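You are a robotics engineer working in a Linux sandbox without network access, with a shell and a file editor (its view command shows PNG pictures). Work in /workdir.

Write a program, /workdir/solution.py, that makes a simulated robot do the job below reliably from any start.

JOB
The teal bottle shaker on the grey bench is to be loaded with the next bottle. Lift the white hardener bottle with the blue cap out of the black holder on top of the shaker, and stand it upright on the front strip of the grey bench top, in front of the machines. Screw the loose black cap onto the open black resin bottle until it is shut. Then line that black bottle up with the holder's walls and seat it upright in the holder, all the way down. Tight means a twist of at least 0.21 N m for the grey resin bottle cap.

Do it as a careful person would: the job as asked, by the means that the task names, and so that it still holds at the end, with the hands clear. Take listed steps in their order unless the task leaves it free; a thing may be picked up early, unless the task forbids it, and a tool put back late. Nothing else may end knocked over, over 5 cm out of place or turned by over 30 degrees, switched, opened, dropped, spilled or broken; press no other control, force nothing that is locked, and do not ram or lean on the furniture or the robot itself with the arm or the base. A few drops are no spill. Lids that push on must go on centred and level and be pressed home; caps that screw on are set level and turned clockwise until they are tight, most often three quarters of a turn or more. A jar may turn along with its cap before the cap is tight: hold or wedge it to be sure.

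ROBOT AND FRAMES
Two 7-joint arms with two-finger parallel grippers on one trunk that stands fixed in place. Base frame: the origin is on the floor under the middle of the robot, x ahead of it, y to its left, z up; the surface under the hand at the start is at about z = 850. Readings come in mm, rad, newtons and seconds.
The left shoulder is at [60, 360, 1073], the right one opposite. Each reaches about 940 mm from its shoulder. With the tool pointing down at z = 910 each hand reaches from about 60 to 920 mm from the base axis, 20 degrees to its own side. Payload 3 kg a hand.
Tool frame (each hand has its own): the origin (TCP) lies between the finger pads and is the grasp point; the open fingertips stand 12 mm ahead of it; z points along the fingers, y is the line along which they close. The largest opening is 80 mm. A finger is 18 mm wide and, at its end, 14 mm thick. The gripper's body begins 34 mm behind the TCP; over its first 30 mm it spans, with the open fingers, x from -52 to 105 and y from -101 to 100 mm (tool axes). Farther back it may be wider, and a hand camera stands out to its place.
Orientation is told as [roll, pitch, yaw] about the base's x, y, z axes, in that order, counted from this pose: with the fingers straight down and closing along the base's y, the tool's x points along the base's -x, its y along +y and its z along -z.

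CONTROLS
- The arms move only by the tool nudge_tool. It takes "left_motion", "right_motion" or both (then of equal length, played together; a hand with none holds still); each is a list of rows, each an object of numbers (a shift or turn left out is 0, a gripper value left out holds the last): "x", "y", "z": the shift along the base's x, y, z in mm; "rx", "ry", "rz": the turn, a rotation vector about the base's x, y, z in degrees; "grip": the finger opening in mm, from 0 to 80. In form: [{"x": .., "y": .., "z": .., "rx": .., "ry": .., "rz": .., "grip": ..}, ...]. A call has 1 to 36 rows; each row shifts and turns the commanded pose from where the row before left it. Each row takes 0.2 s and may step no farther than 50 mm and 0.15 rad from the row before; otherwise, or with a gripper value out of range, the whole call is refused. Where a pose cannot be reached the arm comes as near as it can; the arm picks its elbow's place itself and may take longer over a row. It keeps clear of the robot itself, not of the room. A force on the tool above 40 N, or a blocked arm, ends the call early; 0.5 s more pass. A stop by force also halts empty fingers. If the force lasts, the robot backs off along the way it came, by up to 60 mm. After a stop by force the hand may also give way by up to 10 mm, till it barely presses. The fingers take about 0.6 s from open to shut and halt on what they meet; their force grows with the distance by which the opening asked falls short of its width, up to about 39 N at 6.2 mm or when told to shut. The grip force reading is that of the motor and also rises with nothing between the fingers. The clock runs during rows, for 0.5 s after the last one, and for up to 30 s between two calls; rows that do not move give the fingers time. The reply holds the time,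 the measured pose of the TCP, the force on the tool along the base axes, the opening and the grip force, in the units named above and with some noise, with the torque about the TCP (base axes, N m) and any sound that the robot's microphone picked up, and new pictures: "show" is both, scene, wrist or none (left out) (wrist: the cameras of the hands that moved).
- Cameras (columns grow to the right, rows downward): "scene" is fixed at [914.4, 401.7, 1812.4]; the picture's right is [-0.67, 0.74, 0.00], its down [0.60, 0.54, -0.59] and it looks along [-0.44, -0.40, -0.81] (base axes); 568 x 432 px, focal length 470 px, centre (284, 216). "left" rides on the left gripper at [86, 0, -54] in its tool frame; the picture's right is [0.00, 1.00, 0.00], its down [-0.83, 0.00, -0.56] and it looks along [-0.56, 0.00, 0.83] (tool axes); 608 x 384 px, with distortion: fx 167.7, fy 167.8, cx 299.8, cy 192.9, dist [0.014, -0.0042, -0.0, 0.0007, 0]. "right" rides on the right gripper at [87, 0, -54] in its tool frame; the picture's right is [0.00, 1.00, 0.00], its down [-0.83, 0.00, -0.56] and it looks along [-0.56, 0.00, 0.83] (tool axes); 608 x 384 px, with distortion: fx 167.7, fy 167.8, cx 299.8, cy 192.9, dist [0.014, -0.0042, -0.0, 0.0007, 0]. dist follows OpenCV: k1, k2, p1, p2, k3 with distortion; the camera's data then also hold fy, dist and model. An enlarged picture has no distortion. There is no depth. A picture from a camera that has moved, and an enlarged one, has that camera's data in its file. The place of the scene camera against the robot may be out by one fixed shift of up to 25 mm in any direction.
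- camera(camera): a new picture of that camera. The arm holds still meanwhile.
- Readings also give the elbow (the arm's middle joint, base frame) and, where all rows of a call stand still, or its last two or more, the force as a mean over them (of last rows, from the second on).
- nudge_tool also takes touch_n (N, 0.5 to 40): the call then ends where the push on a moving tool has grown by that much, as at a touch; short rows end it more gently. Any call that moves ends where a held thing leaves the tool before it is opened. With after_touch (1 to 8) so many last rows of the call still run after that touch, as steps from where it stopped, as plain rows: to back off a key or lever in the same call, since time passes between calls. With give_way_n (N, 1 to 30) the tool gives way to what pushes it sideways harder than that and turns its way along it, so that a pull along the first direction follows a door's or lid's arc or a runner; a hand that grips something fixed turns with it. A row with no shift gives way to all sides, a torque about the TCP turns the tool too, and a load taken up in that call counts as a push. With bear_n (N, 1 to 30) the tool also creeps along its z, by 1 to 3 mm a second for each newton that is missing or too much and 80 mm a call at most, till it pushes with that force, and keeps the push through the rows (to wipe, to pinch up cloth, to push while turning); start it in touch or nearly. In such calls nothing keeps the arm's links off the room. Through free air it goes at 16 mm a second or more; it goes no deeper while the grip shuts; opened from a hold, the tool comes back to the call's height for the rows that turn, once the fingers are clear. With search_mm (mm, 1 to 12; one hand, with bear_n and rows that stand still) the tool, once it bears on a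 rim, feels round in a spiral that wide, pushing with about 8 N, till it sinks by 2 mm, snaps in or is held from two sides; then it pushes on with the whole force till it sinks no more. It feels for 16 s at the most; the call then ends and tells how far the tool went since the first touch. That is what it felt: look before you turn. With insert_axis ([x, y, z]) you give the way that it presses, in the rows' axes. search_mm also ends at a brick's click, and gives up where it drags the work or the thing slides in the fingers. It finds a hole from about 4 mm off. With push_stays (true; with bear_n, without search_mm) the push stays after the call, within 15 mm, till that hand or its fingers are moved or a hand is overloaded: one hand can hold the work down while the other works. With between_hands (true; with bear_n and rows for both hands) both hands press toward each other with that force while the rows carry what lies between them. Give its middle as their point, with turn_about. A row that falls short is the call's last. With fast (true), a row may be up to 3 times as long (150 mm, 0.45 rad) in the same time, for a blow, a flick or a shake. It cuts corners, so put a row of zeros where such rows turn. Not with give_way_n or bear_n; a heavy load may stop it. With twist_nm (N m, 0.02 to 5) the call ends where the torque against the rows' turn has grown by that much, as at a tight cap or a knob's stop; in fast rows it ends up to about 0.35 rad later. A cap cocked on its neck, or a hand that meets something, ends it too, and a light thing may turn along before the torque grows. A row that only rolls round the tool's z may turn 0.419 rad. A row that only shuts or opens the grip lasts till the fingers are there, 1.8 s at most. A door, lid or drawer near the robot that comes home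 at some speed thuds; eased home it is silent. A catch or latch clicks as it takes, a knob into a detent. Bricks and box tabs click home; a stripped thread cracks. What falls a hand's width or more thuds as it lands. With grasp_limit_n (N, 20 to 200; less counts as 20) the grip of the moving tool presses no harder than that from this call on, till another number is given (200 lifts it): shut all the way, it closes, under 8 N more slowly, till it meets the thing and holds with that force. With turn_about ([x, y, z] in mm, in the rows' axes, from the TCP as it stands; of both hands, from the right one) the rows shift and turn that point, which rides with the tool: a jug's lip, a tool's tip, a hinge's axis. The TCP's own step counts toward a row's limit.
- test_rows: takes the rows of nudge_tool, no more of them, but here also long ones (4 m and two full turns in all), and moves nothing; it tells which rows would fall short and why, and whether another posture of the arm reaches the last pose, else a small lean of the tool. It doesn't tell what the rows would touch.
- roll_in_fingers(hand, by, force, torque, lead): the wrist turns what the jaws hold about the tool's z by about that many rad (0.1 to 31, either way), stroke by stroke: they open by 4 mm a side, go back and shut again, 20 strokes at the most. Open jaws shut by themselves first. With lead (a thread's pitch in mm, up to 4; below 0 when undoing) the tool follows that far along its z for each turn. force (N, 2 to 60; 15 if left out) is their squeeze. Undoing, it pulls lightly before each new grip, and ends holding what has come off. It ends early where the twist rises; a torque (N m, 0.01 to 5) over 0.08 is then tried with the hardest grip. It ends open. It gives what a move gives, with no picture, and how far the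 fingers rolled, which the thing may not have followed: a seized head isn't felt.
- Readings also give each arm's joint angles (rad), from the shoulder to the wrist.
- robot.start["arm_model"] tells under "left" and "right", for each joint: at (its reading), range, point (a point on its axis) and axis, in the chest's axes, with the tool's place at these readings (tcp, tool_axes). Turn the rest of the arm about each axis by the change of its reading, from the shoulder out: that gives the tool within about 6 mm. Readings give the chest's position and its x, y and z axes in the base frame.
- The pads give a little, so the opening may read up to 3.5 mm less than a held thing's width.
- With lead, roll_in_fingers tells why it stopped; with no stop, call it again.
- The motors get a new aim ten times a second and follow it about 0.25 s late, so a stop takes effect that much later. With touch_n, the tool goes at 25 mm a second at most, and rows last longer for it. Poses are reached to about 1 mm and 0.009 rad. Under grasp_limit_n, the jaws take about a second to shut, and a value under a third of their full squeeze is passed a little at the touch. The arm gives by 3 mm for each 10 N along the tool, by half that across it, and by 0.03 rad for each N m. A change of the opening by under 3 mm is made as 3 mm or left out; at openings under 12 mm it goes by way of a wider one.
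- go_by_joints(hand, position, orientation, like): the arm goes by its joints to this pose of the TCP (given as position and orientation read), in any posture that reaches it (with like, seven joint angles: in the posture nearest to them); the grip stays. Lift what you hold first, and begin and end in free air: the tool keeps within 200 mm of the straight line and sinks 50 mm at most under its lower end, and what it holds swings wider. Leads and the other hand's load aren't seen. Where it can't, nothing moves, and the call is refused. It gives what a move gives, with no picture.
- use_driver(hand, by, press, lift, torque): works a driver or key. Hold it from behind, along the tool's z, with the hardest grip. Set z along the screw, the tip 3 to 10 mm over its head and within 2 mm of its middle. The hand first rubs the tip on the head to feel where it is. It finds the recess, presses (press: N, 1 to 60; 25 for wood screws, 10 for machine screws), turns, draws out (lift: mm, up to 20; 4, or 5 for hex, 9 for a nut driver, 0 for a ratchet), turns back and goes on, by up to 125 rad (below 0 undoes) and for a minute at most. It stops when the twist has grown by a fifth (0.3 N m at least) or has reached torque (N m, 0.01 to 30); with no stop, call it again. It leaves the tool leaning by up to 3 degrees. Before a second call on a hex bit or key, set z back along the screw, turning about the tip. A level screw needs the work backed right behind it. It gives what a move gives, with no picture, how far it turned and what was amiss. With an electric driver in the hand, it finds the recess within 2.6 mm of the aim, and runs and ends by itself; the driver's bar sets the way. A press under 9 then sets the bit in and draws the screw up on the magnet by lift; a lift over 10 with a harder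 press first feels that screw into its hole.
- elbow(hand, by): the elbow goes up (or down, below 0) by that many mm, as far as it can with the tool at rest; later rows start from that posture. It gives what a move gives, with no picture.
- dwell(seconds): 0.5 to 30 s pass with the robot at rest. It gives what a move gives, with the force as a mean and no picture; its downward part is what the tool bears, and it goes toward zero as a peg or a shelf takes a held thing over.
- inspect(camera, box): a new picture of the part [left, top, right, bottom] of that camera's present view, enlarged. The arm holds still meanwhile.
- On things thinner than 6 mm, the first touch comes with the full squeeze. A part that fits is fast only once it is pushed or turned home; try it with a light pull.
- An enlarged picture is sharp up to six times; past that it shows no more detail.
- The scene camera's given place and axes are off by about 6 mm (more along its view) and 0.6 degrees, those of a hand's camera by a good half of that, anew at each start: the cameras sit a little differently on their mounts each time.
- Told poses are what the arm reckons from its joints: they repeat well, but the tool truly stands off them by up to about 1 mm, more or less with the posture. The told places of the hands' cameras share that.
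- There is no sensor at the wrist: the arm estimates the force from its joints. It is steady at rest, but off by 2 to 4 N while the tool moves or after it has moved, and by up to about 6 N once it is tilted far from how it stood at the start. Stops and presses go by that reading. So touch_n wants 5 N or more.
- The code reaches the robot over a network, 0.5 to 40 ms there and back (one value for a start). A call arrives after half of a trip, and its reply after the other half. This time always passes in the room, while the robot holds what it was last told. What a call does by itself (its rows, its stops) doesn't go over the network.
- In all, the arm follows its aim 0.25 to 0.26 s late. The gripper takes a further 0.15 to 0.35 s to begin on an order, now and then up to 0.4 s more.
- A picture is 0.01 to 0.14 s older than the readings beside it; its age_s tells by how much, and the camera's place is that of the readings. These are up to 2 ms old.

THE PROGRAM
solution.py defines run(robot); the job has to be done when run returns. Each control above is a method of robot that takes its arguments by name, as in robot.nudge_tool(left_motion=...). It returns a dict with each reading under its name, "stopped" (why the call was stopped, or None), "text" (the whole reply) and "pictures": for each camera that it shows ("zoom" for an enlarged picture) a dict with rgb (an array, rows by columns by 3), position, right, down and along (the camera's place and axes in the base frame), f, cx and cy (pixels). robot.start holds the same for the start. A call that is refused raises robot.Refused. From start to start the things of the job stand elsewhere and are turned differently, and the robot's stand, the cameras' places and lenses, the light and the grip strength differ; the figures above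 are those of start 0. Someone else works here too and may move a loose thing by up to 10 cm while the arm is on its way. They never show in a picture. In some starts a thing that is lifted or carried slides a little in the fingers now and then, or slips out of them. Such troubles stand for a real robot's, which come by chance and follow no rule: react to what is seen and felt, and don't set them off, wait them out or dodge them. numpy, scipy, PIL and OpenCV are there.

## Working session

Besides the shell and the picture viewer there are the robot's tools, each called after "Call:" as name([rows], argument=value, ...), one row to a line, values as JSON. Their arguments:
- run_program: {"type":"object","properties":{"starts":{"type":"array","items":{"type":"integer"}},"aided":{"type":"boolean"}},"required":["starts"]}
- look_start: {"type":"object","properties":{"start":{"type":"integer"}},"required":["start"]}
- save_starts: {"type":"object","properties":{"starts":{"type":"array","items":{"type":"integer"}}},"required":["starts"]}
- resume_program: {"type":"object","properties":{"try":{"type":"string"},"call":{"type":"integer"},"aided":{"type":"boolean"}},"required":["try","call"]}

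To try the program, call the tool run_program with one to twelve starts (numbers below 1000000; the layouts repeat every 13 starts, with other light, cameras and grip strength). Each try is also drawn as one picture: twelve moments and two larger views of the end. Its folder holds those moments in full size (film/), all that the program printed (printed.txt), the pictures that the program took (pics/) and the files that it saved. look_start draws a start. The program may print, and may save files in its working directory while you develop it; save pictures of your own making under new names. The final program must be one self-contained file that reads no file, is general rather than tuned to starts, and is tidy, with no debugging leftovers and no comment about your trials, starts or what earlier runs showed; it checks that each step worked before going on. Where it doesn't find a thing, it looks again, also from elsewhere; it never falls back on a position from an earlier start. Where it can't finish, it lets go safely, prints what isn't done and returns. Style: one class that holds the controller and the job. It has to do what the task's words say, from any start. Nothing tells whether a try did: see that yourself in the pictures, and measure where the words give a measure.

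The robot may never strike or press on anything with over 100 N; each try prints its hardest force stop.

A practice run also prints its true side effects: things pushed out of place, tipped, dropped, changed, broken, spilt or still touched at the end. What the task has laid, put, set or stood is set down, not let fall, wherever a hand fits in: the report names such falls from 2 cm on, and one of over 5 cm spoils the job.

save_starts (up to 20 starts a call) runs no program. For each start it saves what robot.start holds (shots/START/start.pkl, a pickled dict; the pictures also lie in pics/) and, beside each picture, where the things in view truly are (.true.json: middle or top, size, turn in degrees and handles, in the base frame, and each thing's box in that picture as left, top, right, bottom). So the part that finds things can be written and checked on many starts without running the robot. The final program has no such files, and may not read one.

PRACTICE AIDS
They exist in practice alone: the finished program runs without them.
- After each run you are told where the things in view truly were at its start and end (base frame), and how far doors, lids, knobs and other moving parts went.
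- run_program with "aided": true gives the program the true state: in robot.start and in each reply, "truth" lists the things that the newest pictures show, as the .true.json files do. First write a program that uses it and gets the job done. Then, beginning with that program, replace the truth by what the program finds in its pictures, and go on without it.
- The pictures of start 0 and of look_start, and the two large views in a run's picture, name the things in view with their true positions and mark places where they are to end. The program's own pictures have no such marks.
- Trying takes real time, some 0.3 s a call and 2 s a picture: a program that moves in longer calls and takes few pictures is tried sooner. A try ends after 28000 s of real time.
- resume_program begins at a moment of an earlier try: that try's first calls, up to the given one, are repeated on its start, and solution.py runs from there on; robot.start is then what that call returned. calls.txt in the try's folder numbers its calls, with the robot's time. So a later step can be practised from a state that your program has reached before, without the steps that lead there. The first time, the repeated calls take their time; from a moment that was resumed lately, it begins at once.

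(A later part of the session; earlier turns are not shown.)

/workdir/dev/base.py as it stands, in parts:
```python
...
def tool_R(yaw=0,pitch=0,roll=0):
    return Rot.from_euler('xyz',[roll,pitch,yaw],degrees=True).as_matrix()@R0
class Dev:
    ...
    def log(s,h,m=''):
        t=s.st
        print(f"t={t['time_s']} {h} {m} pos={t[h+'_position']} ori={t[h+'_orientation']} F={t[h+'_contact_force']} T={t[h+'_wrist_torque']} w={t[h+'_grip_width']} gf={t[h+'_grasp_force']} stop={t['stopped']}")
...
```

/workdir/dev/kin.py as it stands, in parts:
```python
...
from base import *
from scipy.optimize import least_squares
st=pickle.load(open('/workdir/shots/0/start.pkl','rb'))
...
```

```bash
cd /workdir
cat > dev/vis.py <<'E'
import warnings
from types import SimpleNamespace

import cv2
import numpy as np
from scipy.optimize import least_squares
from scipy.spatial.transform import Rotation

UP = np.array([0.0, 0.0, 1.0])


def solid(profile, colour, square=False):
    """An upright solid from its (height, radius) profile; a square one has half widths."""
    z, r = np.array(profile, float).T
    levels = np.union1d(z, np.arange(z[0], z[-1], 1.0))
    return SimpleNamespace(key_z=z, key_r=r, z=levels, r=np.interp(levels, z, r),
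                           height=z[-1], radius=r.max(), colour=colour, square=square)


CAP_PROFILE = [(0, 20), (18.5, 20), (19.6, 19.6), (20, 18.6)]
RESIN_PROFILE = [(0, 33), (1, 35), (4, 36), (108, 36), (113, 35.2), (118, 33), (144, 18.5),
                 (145, 20), (147, 20), (147.5, 17), (168, 17)]
BLACK_CAP = solid(CAP_PROFILE, "black")
BLUE_CAP = solid(CAP_PROFILE, "blue")
RESIN = solid(RESIN_PROFILE, "black")
HOLDER = solid([(-6, 50), (0, 50), (0.1, 47), (55, 47)], "black", square=True)


def make_view(picture, mount=np.zeros(6)):
    """A picture with its camera; mount corrects the camera's place (mm) and axes (rad)."""
    axes = np.column_stack([picture["right"], picture["down"], picture["along"]])
    axes = Rotation.from_matrix(axes).as_matrix()
    return SimpleNamespace(
        picture=picture, rgb=picture["rgb"],
        origin=np.asarray(picture["position"]) + axes @ mount[:3],
        axes=axes @ Rotation.from_rotvec(mount[3:]).as_matrix(),
        focal=np.array([picture["f"], picture.get("fy", picture["f"])]),
        centre=np.array([picture["cx"], picture["cy"]]) - 0.5,
        size=np.array(picture["rgb"].shape[1::-1]), dist=picture.get("dist"))


def project(view, points):
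    """Pixels of base-frame points; those out of the lens's field land far outside."""
    local = (np.asarray(points, float) - view.origin) @ view.axes
    depth = np.maximum(local[..., 2], 1e-3)
    x, y = local[..., 0] / depth, local[..., 1] / depth
    if view.dist is not None:
        k1, k2, p1, p2, k3 = view.dist
        r2 = x * x + y * y
        near = r2 < 6
        r2 = np.where(near, r2, 0)
        gain = 1 + r2 * (k1 + r2 * (k2 + r2 * k3))
        x, y = (x * gain + near * (2 * p1 * x * y + p2 * (r2 + 2 * x * x)),
                y * gain + near * (2 * p2 * x * y + p1 * (r2 + 2 * y * y)))
    return np.clip(np.stack([x, y], -1) * view.focal + view.centre, -2e4, 2e4)


def in_picture(view, pixels, margin=0):
    return np.all((pixels >= margin) & (pixels <= view.size - 1 - margin), axis=-1)


def sample(image, pixels):
    """Bilinear values of a one-channel image."""
    return map_coordinates(image, [pixels[..., 1], pixels[..., 0]], order=1, mode="nearest")


def likeness(rgb, colour):
    """An image that is high on the colour and low on its surroundings."""
    red, green, blue = np.moveaxis(rgb.astype(np.float32), -1, 0)
    if colour == "blue":
        return 2 * np.clip((blue - (red + green) / 2) / (blue + 20), 0, 1)
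    return -np.log(np.maximum(np.maximum(red, green), blue) + 12)


def section(shape, count):
    """Points round a slice of unit radius (or half width)."""
    angle = np.arange(count) * 2 * np.pi / count
    ring = np.column_stack([np.cos(angle), np.sin(angle)])
    return ring / np.abs(ring).max(axis=1, keepdims=True) if shape.square else ring


def search(view, shape, places, yaw=0.0, margin=3.5):
    """For each foot place, how well the picture shows the upright shape there (0 to 1)."""
    ring = section(shape, 16) @ Rotation.from_euler("z", yaw).as_matrix()[:2, :2].T
    way = ring / np.linalg.norm(ring, axis=1, keepdims=True)
    drop = view.origin[2] - places[0, 2]
    scale = drop / (drop - shape.key_z)
    offset = places[:, :2] - view.origin[:2]
    # Seen on the plane of its foot, the shape is a row of scaled slices.
    extent = (offset @ way.T)[..., None] + np.outer(np.linalg.norm(ring, axis=1), shape.key_r)
    outer = np.argmax(extent * scale, axis=-1)
    rim = (offset[:, None] + ring * shape.key_r[outer][..., None]) * scale[outer][..., None]
    rim = np.concatenate([rim, (rim + np.roll(rim, 1, axis=1)) / 2], axis=1)
    way = np.concatenate([way, (way + np.roll(way, 1, axis=0)) / 2])
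    image = likeness(view.rgb, shape.colour)

    def values(flat):
        pixels = project(view, np.dstack([flat + view.origin[:2], np.full(flat.shape[:2], places[0, 2])]))
        return sample(image, pixels), in_picture(view, pixels)

    inside, _ = values(rim - margin * way)
    outside, seen = values(rim + margin * way)
    core, _ = values((rim[:, ::4] + rim.mean(axis=1, keepdims=True)) / 2)
    edge = np.clip((inside - outside) / 0.6, 0, 1) * seen
    filled = np.clip((core - np.median(outside, axis=1, keepdims=True)) / 0.6, 0, 1)
    return edge.mean(axis=1) * (0.5 + 0.5 * filled.mean(axis=1))


def grid(x_range, y_range, z, step):
    x, y = np.meshgrid(np.arange(*x_range, step), np.arange(*y_range, step))
    return np.column_stack([x.ravel(), y.ravel(), np.full(x.size, float(z))])


def best_places(view, shape, x_range, y_range, z, count=3):
    """The best (score, foot place) pairs for the shape in a part of a level plane."""
    places = grid(x_range, y_range, z, 4.0)
    scores = search(view, shape, places, margin=5.0)
    found = []
    for _ in range(count):
        place = places[np.argmax(scores)]
        near = grid(place[0] + np.array([-6, 6.1]), place[1] + np.array([-6, 6.1]), z, 1.0)
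        fine = search(view, shape, near, margin=3.0)
        found.append((fine.max(), near[np.argmax(fine)]))
        scores = np.where(np.linalg.norm(places - place, axis=1) < 30, 0, scores)
    return sorted(found, key=lambda pair: -pair[0])


def clearance(view, shape, foot, axes, pixels):
    """By how many mm the rays through pixels of an enlarged picture miss the shape."""
    rays = np.column_stack([(pixels - view.centre) / view.focal, np.ones(len(pixels))])
    rays = rays @ view.axes.T @ axes
    eye = (view.origin - foot) @ axes
    length = (shape.z - eye[2]) / rays[:, 2:]
    x, y = eye[0] + length * rays[:, :1], eye[1] + length * rays[:, 1:2]
    size = np.maximum(np.abs(x), np.abs(y)) if shape.square else np.hypot(x, y)
    return np.min(size - shape.r, axis=1)


def slices(shape, foot, axes):
    """Rings of points round the shape at the heights of its profile."""
    ring = section(shape, 48)
    return np.array([foot + np.column_stack([ring * r, np.full(len(ring), z)]) @ axes.T
                     for z, r in zip(shape.key_z, shape.key_r)])


def silhouette(view, shape, foot, axes):
    mask = np.zeros(view.size[::-1], np.uint8)
    rings = np.round(project(view, slices(shape, foot, axes))).astype(np.int32)
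    for lower, upper in zip(rings, rings[1:]):
        cv2.fillConvexPoly(mask, cv2.convexHull(np.vstack([lower, upper])), 1)
    return mask


def find_edges(view, shape, foot, axes, reach):
    """The picture's edges within reach (mm) of the outline that the shape would have."""
    contours, _ = cv2.findContours(silhouette(view, shape, foot, axes), cv2.RETR_EXTERNAL,
                                   cv2.CHAIN_APPROX_NONE)
    outline = np.vstack([c[:, 0] for c in contours] + [np.zeros((0, 2))])
    outline = outline[::max(1, len(outline) // 160)]
    total = max(len(outline), 1)
    outline = outline[in_picture(view, outline, 3)]
    slope = np.column_stack([clearance(view, shape, foot, axes, outline + step)
                             - clearance(view, shape, foot, axes, outline - step)
                             for step in np.eye(2) / 2])
    mm_per_pixel = np.maximum(np.linalg.norm(slope, axis=1), 1e-3)
    normal = slope / mm_per_pixel[:, None]
    pixel_size = np.linalg.norm(foot + axes[:, 2] * shape.height / 2 - view.origin) / view.focal[0]
    half = int(max(reach / pixel_size, 4)) + 3
    along = np.arange(-half, half + 1)
    lines = outline[:, None] + along[:, None] * normal[:, None]
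    smooth = cv2.GaussianBlur(view.rgb.astype(np.float32), (0, 0), 1.0)
    level = sample(likeness(smooth, shape.colour), lines)
    step = (level[:, :-4] - level[:, 4:]) * in_picture(view, lines[:, 2:-2], 2)
    peak = np.argmax(step * np.exp(-0.5 * (along[2:-2] / half) ** 2), axis=1)
    rows = np.arange(len(outline))
    # The edge lies at the centre of the fall in the plain (not logarithmic) picture.
    plain = -smooth.mean(axis=2) if shape.colour == "black" else smooth[..., 2] - smooth[..., 0]
    fall = np.maximum(-np.gradient(sample(plain, lines), axis=1), 0) ** 2
    fall *= np.abs(along - along[peak + 2][:, None]) <= 3
    shift = fall @ along / np.maximum(fall.sum(axis=1), 1e-6)
    clear = step[rows, peak] > 0.2
    return SimpleNamespace(pixels=(outline + shift[:, None] * normal)[clear], total=total,
                           weight=(pixel_size / mm_per_pixel)[clear])


def misfit(view, shape, foot, axes, edges):
    """How far (mm, across the line of sight) each edge lies outside the shape's outline."""
    return clearance(view, shape, foot, axes, edges.pixels) * edges.weight


def fit(view, shape, foot, axes=np.eye(3), slack=(20, 20, 0.5, 0, 0, 0), reach=6.0):
    """The shape's pose that fits an enlarged picture.

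    slack is how far (mm, rad) the pose is expected to be off along and about its own axes.
    support is the share of the outline that the picture bears out."""
    slack = np.array(slack, float)
    middle = UP * shape.height / 2

    def pose(change):
        turned = axes @ Rotation.from_rotvec(change[3:] * slack[3:]).as_matrix()
        return foot + axes @ (middle + change[:3] * slack[:3]) - turned @ middle, turned

    change = np.zeros(6)
    for span in (reach, reach / 2, 1.5, 0.8):
        edges = find_edges(view, shape, *pose(change), span)
        change = least_squares(
            lambda c: np.r_[soften(misfit(view, shape, *pose(c), edges) / (span / 5)) / 3, c],
            change, max_nfev=25).x
    error = misfit(view, shape, *pose(change), edges)
    foot, axes = pose(change)
    return SimpleNamespace(foot=foot, axes=axes, view=view, shape=shape, edges=edges, error=error,
                           support=np.sum(np.abs(error) < 0.6) / edges.total)


def soften(error):
    """Residuals whose squares follow Cauchy's loss, so that stray edges count for little."""
    return np.sign(error) * np.sqrt(np.log1p(error ** 2))
E
sed -i 's/^from scipy.optimize/from scipy.ndimage import map_coordinates\nfrom scipy.optimize/' dev/vis.py
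cat > dev/t1.py <<'E'
import sys,pickle,glob,json,time; sys.path.insert(0,'dev')
from vis import *
np.set_printoptions(precision=1,suppress=True)
def truth(L): return {t['name']:t for t in L}
items=[]
for s in range(13):
    d=pickle.load(open(f'shots/{s}/start.pkl','rb')); items.append((f's{s}',d['pictures']['right'],truth(json.load(open(f'shots/{s}/pics/000_right.true.json'))['things'])))
for f in sorted(glob.glob('runs/009*/p00[1-4]_cal.pkl'))[::3]:
    d=pickle.load(open(f,'rb')); items.append((f[14:22],d['pictures']['right'],truth(d['truth'])))
for name,p,T in items:
    v=make_view(p); out=name; t=time.time()
    for shape,n in((BLACK_CAP,'grey resin bottle cap'),(RESIN,'grey resin bottle'),(BLUE_CAP,'hardener bottle cap')):
        z=T[n]['foot_top_z'][0]
        r=best_places(v,shape,(400,950),(-500,200),z)
        out+=' | '+' '.join('%.2f'%s+(str((pl[:2]-T[n]['centre'][:2]).round())if k<2 else '') for k,(s,pl) in enumerate(r))
    print(out,'%.1f'%(time.time()-t))
E
python3 dev/t1.py | tr -d '.' | tr -s ' '
```

```text
s0 | 100[-1 1] 094[218 -95] 073 | 089[-1 2] 028[155 -47] 025 | 081[4 4] 036[-239 -192] 021 08
s1 | 100[ 0 -1] 095[216 -99] 066 | 092[-2 -2] 035[ 267 -361] 034 | 079[-7 1] 038[-240 -164] 025 07
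s2 | 100[-2 -3] 091[ 217 -100] 061 | 061[-3 -4] 045[59 57] 042 | 082[-6 -2] 029[-252 -188] 024 07
s3 | 100[-4 0] 077[217 -98] 070 | 097[-4 5] 032[291 30] 030 | 088[5 3] 034[-256 -177] 027 08
s4 | 100[4 1] 096[ 218 -100] 072 | 086[ 4 -1] 034[ 196 -144] 029 | 087[-1 -2] 036[-232 -185] 024 07
s5 | 100[ 0 -1] 094[ 218 -100] 089 | 100[-1 1] 039[ 247 -109] 034 | 083[9 4] 040[-230 -194] 027 07
s6 | 100[-1 1] 097[217 -98] 051 | 088[0 0] 032[ 169 -137] 030 | 081[0 1] 036[-243 -202] 022 08
s7 | 100[-1 -1] 094[206 -93] 063 | 086[-3 -1] 037[ 209 -132] 036 | 019[-164 -104] 017[-155 -64] 016 07
s8 | 100[5 0] 089[216 -97] 085 | 094[3 0] 047[348 13] 039 | 088[4 3] 034[-198 -166] 027 07
s9 | 100[-2 -2] 082[ 208 -101] 082 | 082[-1 -3] 046[349 36] 041 | 090[-5 -1] 030[-207 -167] 027 08
s10 | 100[1 3] 095[215 -93] 042 | 090[1 4] 031[62 65] 027 | 080[0 1] 043[-243 -213] 019 07
s11 | 100[-1 2] 088[218 -96] 074 | 071[-3 3] 036[ 201 -118] 034 | 087[0 6] 033[-242 -171] 027 07
s12 | 100[-1 -2] 090[225 -99] 066 | 079[-3 1] 032[235 -26] 028 | 079[6 3] 032[-254 -50] 026 08
104/p001 | 100[-5 0] 082[ 210 -111] 062 | 070[-6 -3] 032[178 -38] 029 | 023[-224 2] 020[-30 0] 017 07
104/p004 | 100[-4 -1] 088[ 206 -109] 074 | 084[-6 -3] 042[ 240 -240] 034 | 088[-20 -1] 033[-204 -7] 026 07
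108/p003 | 100[-4 0] 069[-64 283] 031 | 084[-2 -2] 038[-79 133] 036 | 021[-120 -7] 015[-303 175] 014 08
110/p002 | 100[ 1 -1] 078[ 77 319] 065 | 084[0 0] 043[-203 -90] 030 | 080[0 1] 023[-30 -7] 018 07
111/p001 | 100[ 7 -3] 070[ 223 -115] 061 | 088[ 5 -3] 033[ 198 -215] 026 | 039[-42 1] 036[-10 0] 017 07
111/p004 | 100[ 7 -3] 073[ 220 -114] 069 | 095[ 4 -2] 031[ 303 -266] 024 | 094[ 7 -1] 029[-24 0] 024 07
112/p003 | 100[-2 -3] 063[-21 274] 044 | 088[ 0 -7] 032[-81 290] 030 | 019[-114 -10] 012[-342 55] 011 07
113/p002 | 100[ 0 -4] 072[383 170] 066 | 071[ 1 -8] 029[ 186 -115] 027 | 095[-21 -9] 022[-186 -48] 021 07
114/p001 | 100[ 0 -1] 074[ 222 -118] 062 | 099[0 4] 029[ 199 -130] 028 | 063[21 -1] 027[-22 4] 025 08
114/p004 | 100[-1 0] 086[ 218 -110] 077 | 099[-1 2] 034[320 128] 032 | 090[10 3] 035[-208 -3] 027 07
```

```bash
cd /workdir && ls -la . dev runs | head -100 && cat dev/vis.py
```

```text
.:
total 44
drwxr-xr-x  8 agent agent 4096 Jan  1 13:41 .
drwxr-xr-x 22 root  root  4096 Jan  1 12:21 ..
drwxr-xr-x  2 agent agent 4096 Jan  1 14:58 dev
drwxr-xr-x  2 agent agent 4096 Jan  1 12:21 pics
drwxr-xr-x 21 agent agent 4096 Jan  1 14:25 runs
drwxr-xr-x 15 agent agent 4096 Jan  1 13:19 shots
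-rw-r--r--  1 agent agent 7972 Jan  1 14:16 solution.py
drwxr-xr-x  3 agent agent 4096 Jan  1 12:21 start0
-rw-r--r--  1 agent agent  641 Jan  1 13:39 summ.py
drwxr-xr-x  2 agent agent 4096 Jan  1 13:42 v

dev:
total 80
drwxr-xr-x 2 agent agent  4096 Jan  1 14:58 .
drwxr-xr-x 8 agent agent  4096 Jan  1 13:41 ..
-rw-r--r-- 1 agent agent  3306 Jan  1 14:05 base.py
-rw-r--r-- 1 agent agent  1847 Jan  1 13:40 e1.py
-rw-r--r-- 1 agent agent  1704 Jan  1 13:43 e2.py
-rw-r--r-- 1 agent agent  1103 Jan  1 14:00 e3.py
-rw-r--r-- 1 agent agent  1112 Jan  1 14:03 e4.py
-rw-r--r-- 1 agent agent  1267 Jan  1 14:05 e5.py
-rw-r--r-- 1 agent agent   610 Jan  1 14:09 e6.py
-rw-r--r-- 1 agent agent  4666 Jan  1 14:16 e7.py
-rw-r--r-- 1 agent agent  1684 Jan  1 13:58 kin.py
-rw-r--r-- 1 agent agent   737 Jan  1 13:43 meas.py
-rwxr-xr-x 1 agent agent   139 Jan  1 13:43 out.sh
-rw-r--r-- 1 agent agent   906 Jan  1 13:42 sheet.py
-rw-r--r-- 1 agent agent   967 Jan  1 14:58 t1.py
-rw-r--r-- 1 agent agent 10354 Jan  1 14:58 vis.py

runs:
total 84
drwxr-xr-x 21 agent agent 4096 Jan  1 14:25 .
drwxr-xr-x  8 agent agent 4096 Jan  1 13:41 ..
drwxr-xr-x  4 agent agent 4096 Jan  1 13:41 002_start4
drwxr-xr-x  4 agent agent 4096 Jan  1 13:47 003_start1
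drwxr-xr-x  4 agent agent 4096 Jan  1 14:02 004_start0
drwxr-xr-x  4 agent agent 4096 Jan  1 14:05 005_start8
drwxr-xr-x  4 agent agent 4096 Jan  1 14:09 006_start8
drwxr-xr-x  4 agent agent 4096 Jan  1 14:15 007_start8
drwxr-xr-x  4 agent agent 4096 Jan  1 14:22 008_start1
drwxr-xr-x  4 agent agent 4096 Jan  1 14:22 008_start11
drwxr-xr-x  4 agent agent 4096 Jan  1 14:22 008_start12
drwxr-xr-x  4 agent agent 4096 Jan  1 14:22 008_start2
drwxr-xr-x  4 agent agent 4096 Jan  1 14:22 008_start3
drwxr-xr-x  4 agent agent 4096 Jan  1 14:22 008_start5
drwxr-xr-x  4 agent agent 4096 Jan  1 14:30 009_start104
drwxr-xr-x  4 agent agent 4096 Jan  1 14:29 009_start108
drwxr-xr-x  4 agent agent 4096 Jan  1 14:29 009_start110
drwxr-xr-x  4 agent agent 4096 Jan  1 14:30 009_start111
drwxr-xr-x  4 agent agent 4096 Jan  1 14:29 009_start112
drwxr-xr-x  4 agent agent 4096 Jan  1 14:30 009_start113
drwxr-xr-x  4 agent agent 4096 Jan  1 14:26 009_start114
import warnings
from types import SimpleNamespace

import cv2
import numpy as np
from scipy.ndimage import map_coordinates
from scipy.optimize import least_squares
from scipy.spatial.transform import Rotation

UP = np.array([0.0, 0.0, 1.0])


def solid(profile, colour, square=False):
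    """An upright solid from its (height, radius) profile; a square one has half widths."""
    z, r = np.array(profile, float).T
    levels = np.union1d(z, np.arange(z[0], z[-1], 1.0))
    return SimpleNamespace(key_z=z, key_r=r, z=levels, r=np.interp(levels, z, r),
                           height=z[-1], radius=r.max(), colour=colour, square=square)


CAP_PROFILE = [(0, 20), (18.5, 20), (19.6, 19.6), (20, 18.6)]
RESIN_PROFILE = [(0, 33), (1, 35), (4, 36), (108, 36), (113, 35.2), (118, 33), (144, 18.5),
                 (145, 20), (147, 20), (147.5, 17), (168, 17)]
BLACK_CAP = solid(CAP_PROFILE, "black")
BLUE_CAP = solid(CAP_PROFILE, "blue")
RESIN = solid(RESIN_PROFILE, "black")
HOLDER = solid([(-6, 50), (0, 50), (0.1, 47), (55, 47)], "black", square=True)


def make_view(picture, mount=np.zeros(6)):
    """A picture with its camera; mount corrects the camera's place (mm) and axes (rad)."""
    axes = np.column_stack([picture["right"], picture["down"], picture["along"]])
    axes = Rotation.from_matrix(axes).as_matrix()
    return SimpleNamespace(
        picture=picture, rgb=picture["rgb"],
        origin=np.asarray(picture["position"]) + axes @ mount[:3],
        axes=axes @ Rotation.from_rotvec(mount[3:]).as_matrix(),
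        focal=np.array([picture["f"], picture.get("fy", picture["f"])]),
        centre=np.array([picture["cx"], picture["cy"]]) - 0.5,
        size=np.array(picture["rgb"].shape[1::-1]), dist=picture.get("dist"))


def project(view, points):
    """Pixels of base-frame points; those out of the lens's field land far outside."""
    local = (np.asarray(points, float) - view.origin) @ view.axes
    depth = np.maximum(local[..., 2], 1e-3)
    x, y = local[..., 0] / depth, local[..., 1] / depth
    if view.dist is not None:
        k1, k2, p1, p2, k3 = view.dist
        r2 = x * x + y * y
        near = r2 < 6
        r2 = np.where(near, r2, 0)
        gain = 1 + r2 * (k1 + r2 * (k2 + r2 * k3))
        x, y = (x * gain + near * (2 * p1 * x * y + p2 * (r2 + 2 * x * x)),
                y * gain + near * (2 * p2 * x * y + p1 * (r2 + 2 * y * y)))
    return np.clip(np.stack([x, y], -1) * view.focal + view.centre, -2e4, 2e4)


def in_picture(view, pixels, margin=0):
    return np.all((pixels >= margin) & (pixels <= view.size - 1 - margin), axis=-1)


def sample(image, pixels):
    """Bilinear values of a one-channel image."""
    return map_coordinates(image, [pixels[..., 1], pixels[..., 0]], order=1, mode="nearest")


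def likeness(rgb, colour):
    """An image that is high on the colour and low on its surroundings."""
    red, green, blue = np.moveaxis(rgb.astype(np.float32), -1, 0)
    if colour == "blue":
        return 2 * np.clip((blue - (red + green) / 2) / (blue + 20), 0, 1)
    return -np.log(np.maximum(np.maximum(red, green), blue) + 12)


def section(shape, count):
    """Points round a slice of unit radius (or half width)."""
    angle = np.arange(count) * 2 * np.pi / count
    ring = np.column_stack([np.cos(angle), np.sin(angle)])
    return ring / np.abs(ring).max(axis=1, keepdims=True) if shape.square else ring


def search(view, shape, places, yaw=0.0, margin=3.5):
    """For each foot place, how well the picture shows the upright shape there (0 to 1)."""
    ring = section(shape, 16) @ Rotation.from_euler("z", yaw).as_matrix()[:2, :2].T
    way = ring / np.linalg.norm(ring, axis=1, keepdims=True)
    drop = view.origin[2] - places[0, 2]
    scale = drop / (drop - shape.key_z)
    offset = places[:, :2] - view.origin[:2]
    # Seen on the plane of its foot, the shape is a row of scaled slices.
    extent = (offset @ way.T)[..., None] + np.outer(np.linalg.norm(ring, axis=1), shape.key_r)
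    outer = np.argmax(extent * scale, axis=-1)
    rim = (offset[:, None] + ring * shape.key_r[outer][..., None]) * scale[outer][..., None]
    rim = np.concatenate([rim, (rim + np.roll(rim, 1, axis=1)) / 2], axis=1)
    way = np.concatenate([way, (way + np.roll(way, 1, axis=0)) / 2])
    image = likeness(view.rgb, shape.colour)

    def values(flat):
        pixels = project(view, np.dstack([flat + view.origin[:2], np.full(flat.shape[:2], places[0, 2])]))
        return sample(image, pixels), in_picture(view, pixels)

    inside, _ = values(rim - margin * way)
    outside, seen = values(rim + margin * way)
    core, _ = values((rim[:, ::4] + rim.mean(axis=1, keepdims=True)) / 2)
    edge = np.clip((inside - outside) / 0.6, 0, 1) * seen
    filled = np.clip((core - np.median(outside, axis=1, keepdims=True)) / 0.6, 0, 1)
    return edge.mean(axis=1) * (0.5 + 0.5 * filled.mean(axis=1))


def grid(x_range, y_range, z, step):
    x, y = np.meshgrid(np.arange(*x_range, step), np.arange(*y_range, step))
    return np.column_stack([x.ravel(), y.ravel(), np.full(x.size, float(z))])


def best_places(view, shape, x_range, y_range, z, count=3):
    """The best (score, foot place) pairs for the shape in a part of a level plane."""
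    places = grid(x_range, y_range, z, 4.0)
    scores = search(view, shape, places, margin=5.0)
    found = []
    for _ in range(count):
        place = places[np.argmax(scores)]
        near = grid(place[0] + np.array([-6, 6.1]), place[1] + np.array([-6, 6.1]), z, 1.0)
        fine = search(view, shape, near, margin=3.0)
        found.append((fine.max(), near[np.argmax(fine)]))
        scores = np.where(np.linalg.norm(places - place, axis=1) < 30, 0, scores)
    return sorted(found, key=lambda pair: -pair[0])


def clearance(view, shape, foot, axes, pixels):
    """By how many mm the rays through pixels of an enlarged picture miss the shape."""
    rays = np.column_stack([(pixels - view.centre) / view.focal, np.ones(len(pixels))])
    rays = rays @ view.axes.T @ axes
    eye = (view.origin - foot) @ axes
    length = (shape.z - eye[2]) / rays[:, 2:]
    x, y = eye[0] + length * rays[:, :1], eye[1] + length * rays[:, 1:2]
    size = np.maximum(np.abs(x), np.abs(y)) if shape.square else np.hypot(x, y)
    return np.min(size - shape.r, axis=1)


def slices(shape, foot, axes):
    """Rings of points round the shape at the heights of its profile."""
    ring = section(shape, 48)
    return np.array([foot + np.column_stack([ring * r, np.full(len(ring), z)]) @ axes.T
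                     for z, r in zip(shape.key_z, shape.key_r)])


def silhouette(view, shape, foot, axes):
    mask = np.zeros(view.size[::-1], np.uint8)
    rings = np.round(project(view, slices(shape, foot, axes))).astype(np.int32)
    for lower, upper in zip(rings, rings[1:]):
        cv2.fillConvexPoly(mask, cv2.convexHull(np.vstack([lower, upper])), 1)
    return mask


def find_edges(view, shape, foot, axes, reach):
    """The picture's edges within reach (mm) of the outline that the shape would have."""
    contours, _ = cv2.findContours(silhouette(view, shape, foot, axes), cv2.RETR_EXTERNAL,
                                   cv2.CHAIN_APPROX_NONE)
    outline = np.vstack([c[:, 0] for c in contours] + [np.zeros((0, 2))])
    outline = outline[::max(1, len(outline) // 160)]
    total = max(len(outline), 1)
    outline = outline[in_picture(view, outline, 3)]
    slope = np.column_stack([clearance(view, shape, foot, axes, outline + step)
                             - clearance(view, shape, foot, axes, outline - step)
                             for step in np.eye(2) / 2])
    mm_per_pixel = np.maximum(np.linalg.norm(slope, axis=1), 1e-3)
    normal = slope / mm_per_pixel[:, None]
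    pixel_size = np.linalg.norm(foot + axes[:, 2] * shape.height / 2 - view.origin) / view.focal[0]
    half = int(max(reach / pixel_size, 4)) + 3
    along = np.arange(-half, half + 1)
    lines = outline[:, None] + along[:, None] * normal[:, None]
    smooth = cv2.GaussianBlur(view.rgb.astype(np.float32), (0, 0), 1.0)
    level = sample(likeness(smooth, shape.colour), lines)
    step = (level[:, :-4] - level[:, 4:]) * in_picture(view, lines[:, 2:-2], 2)
    peak = np.argmax(step * np.exp(-0.5 * (along[2:-2] / half) ** 2), axis=1)
    rows = np.arange(len(outline))
    # The edge lies at the centre of the fall in the plain (not logarithmic) picture.
    plain = -smooth.mean(axis=2) if shape.colour == "black" else smooth[..., 2] - smooth[..., 0]
    fall = np.maximum(-np.gradient(sample(plain, lines), axis=1), 0) ** 2
    fall *= np.abs(along - along[peak + 2][:, None]) <= 3
    shift = fall @ along / np.maximum(fall.sum(axis=1), 1e-6)
    clear = step[rows, peak] > 0.2
    return SimpleNamespace(pixels=(outline + shift[:, None] * normal)[clear], total=total,
                           weight=(pixel_size / mm_per_pixel)[clear])


def misfit(view, shape, foot, axes, edges):
    """How far (mm, across the line of sight) each edge lies outside the shape's outline."""
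    return clearance(view, shape, foot, axes, edges.pixels) * edges.weight


def fit(view, shape, foot, axes=np.eye(3), slack=(20, 20, 0.5, 0, 0, 0), reach=6.0):
    """The shape's pose that fits an enlarged picture.

    slack is how far (mm, rad) the pose is expected to be off along and about its own axes.
    support is the share of the outline that the picture bears out."""
    slack = np.array(slack, float)
    middle = UP * shape.height / 2

    def pose(change):
        turned = axes @ Rotation.from_rotvec(change[3:] * slack[3:]).as_matrix()
        return foot + axes @ (middle + change[:3] * slack[:3]) - turned @ middle, turned

    change = np.zeros(6)
    for span in (reach, reach / 2, 1.5, 0.8):
        edges = find_edges(view, shape, *pose(change), span)
        change = least_squares(
            lambda c: np.r_[soften(misfit(view, shape, *pose(c), edges) / (span / 5)) / 3, c],
            change, max_nfev=25).x
    error = misfit(view, shape, *pose(change), edges)
    foot, axes = pose(change)
    return SimpleNamespace(foot=foot, axes=axes, view=view, shape=shape, edges=edges, error=error,
                           support=np.sum(np.abs(error) < 0.6) / edges.total)


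def soften(error):
    """Residuals whose squares follow Cauchy's loss, so that stray edges count for little."""
    return np.sign(error) * np.sqrt(np.log1p(error ** 2))
```

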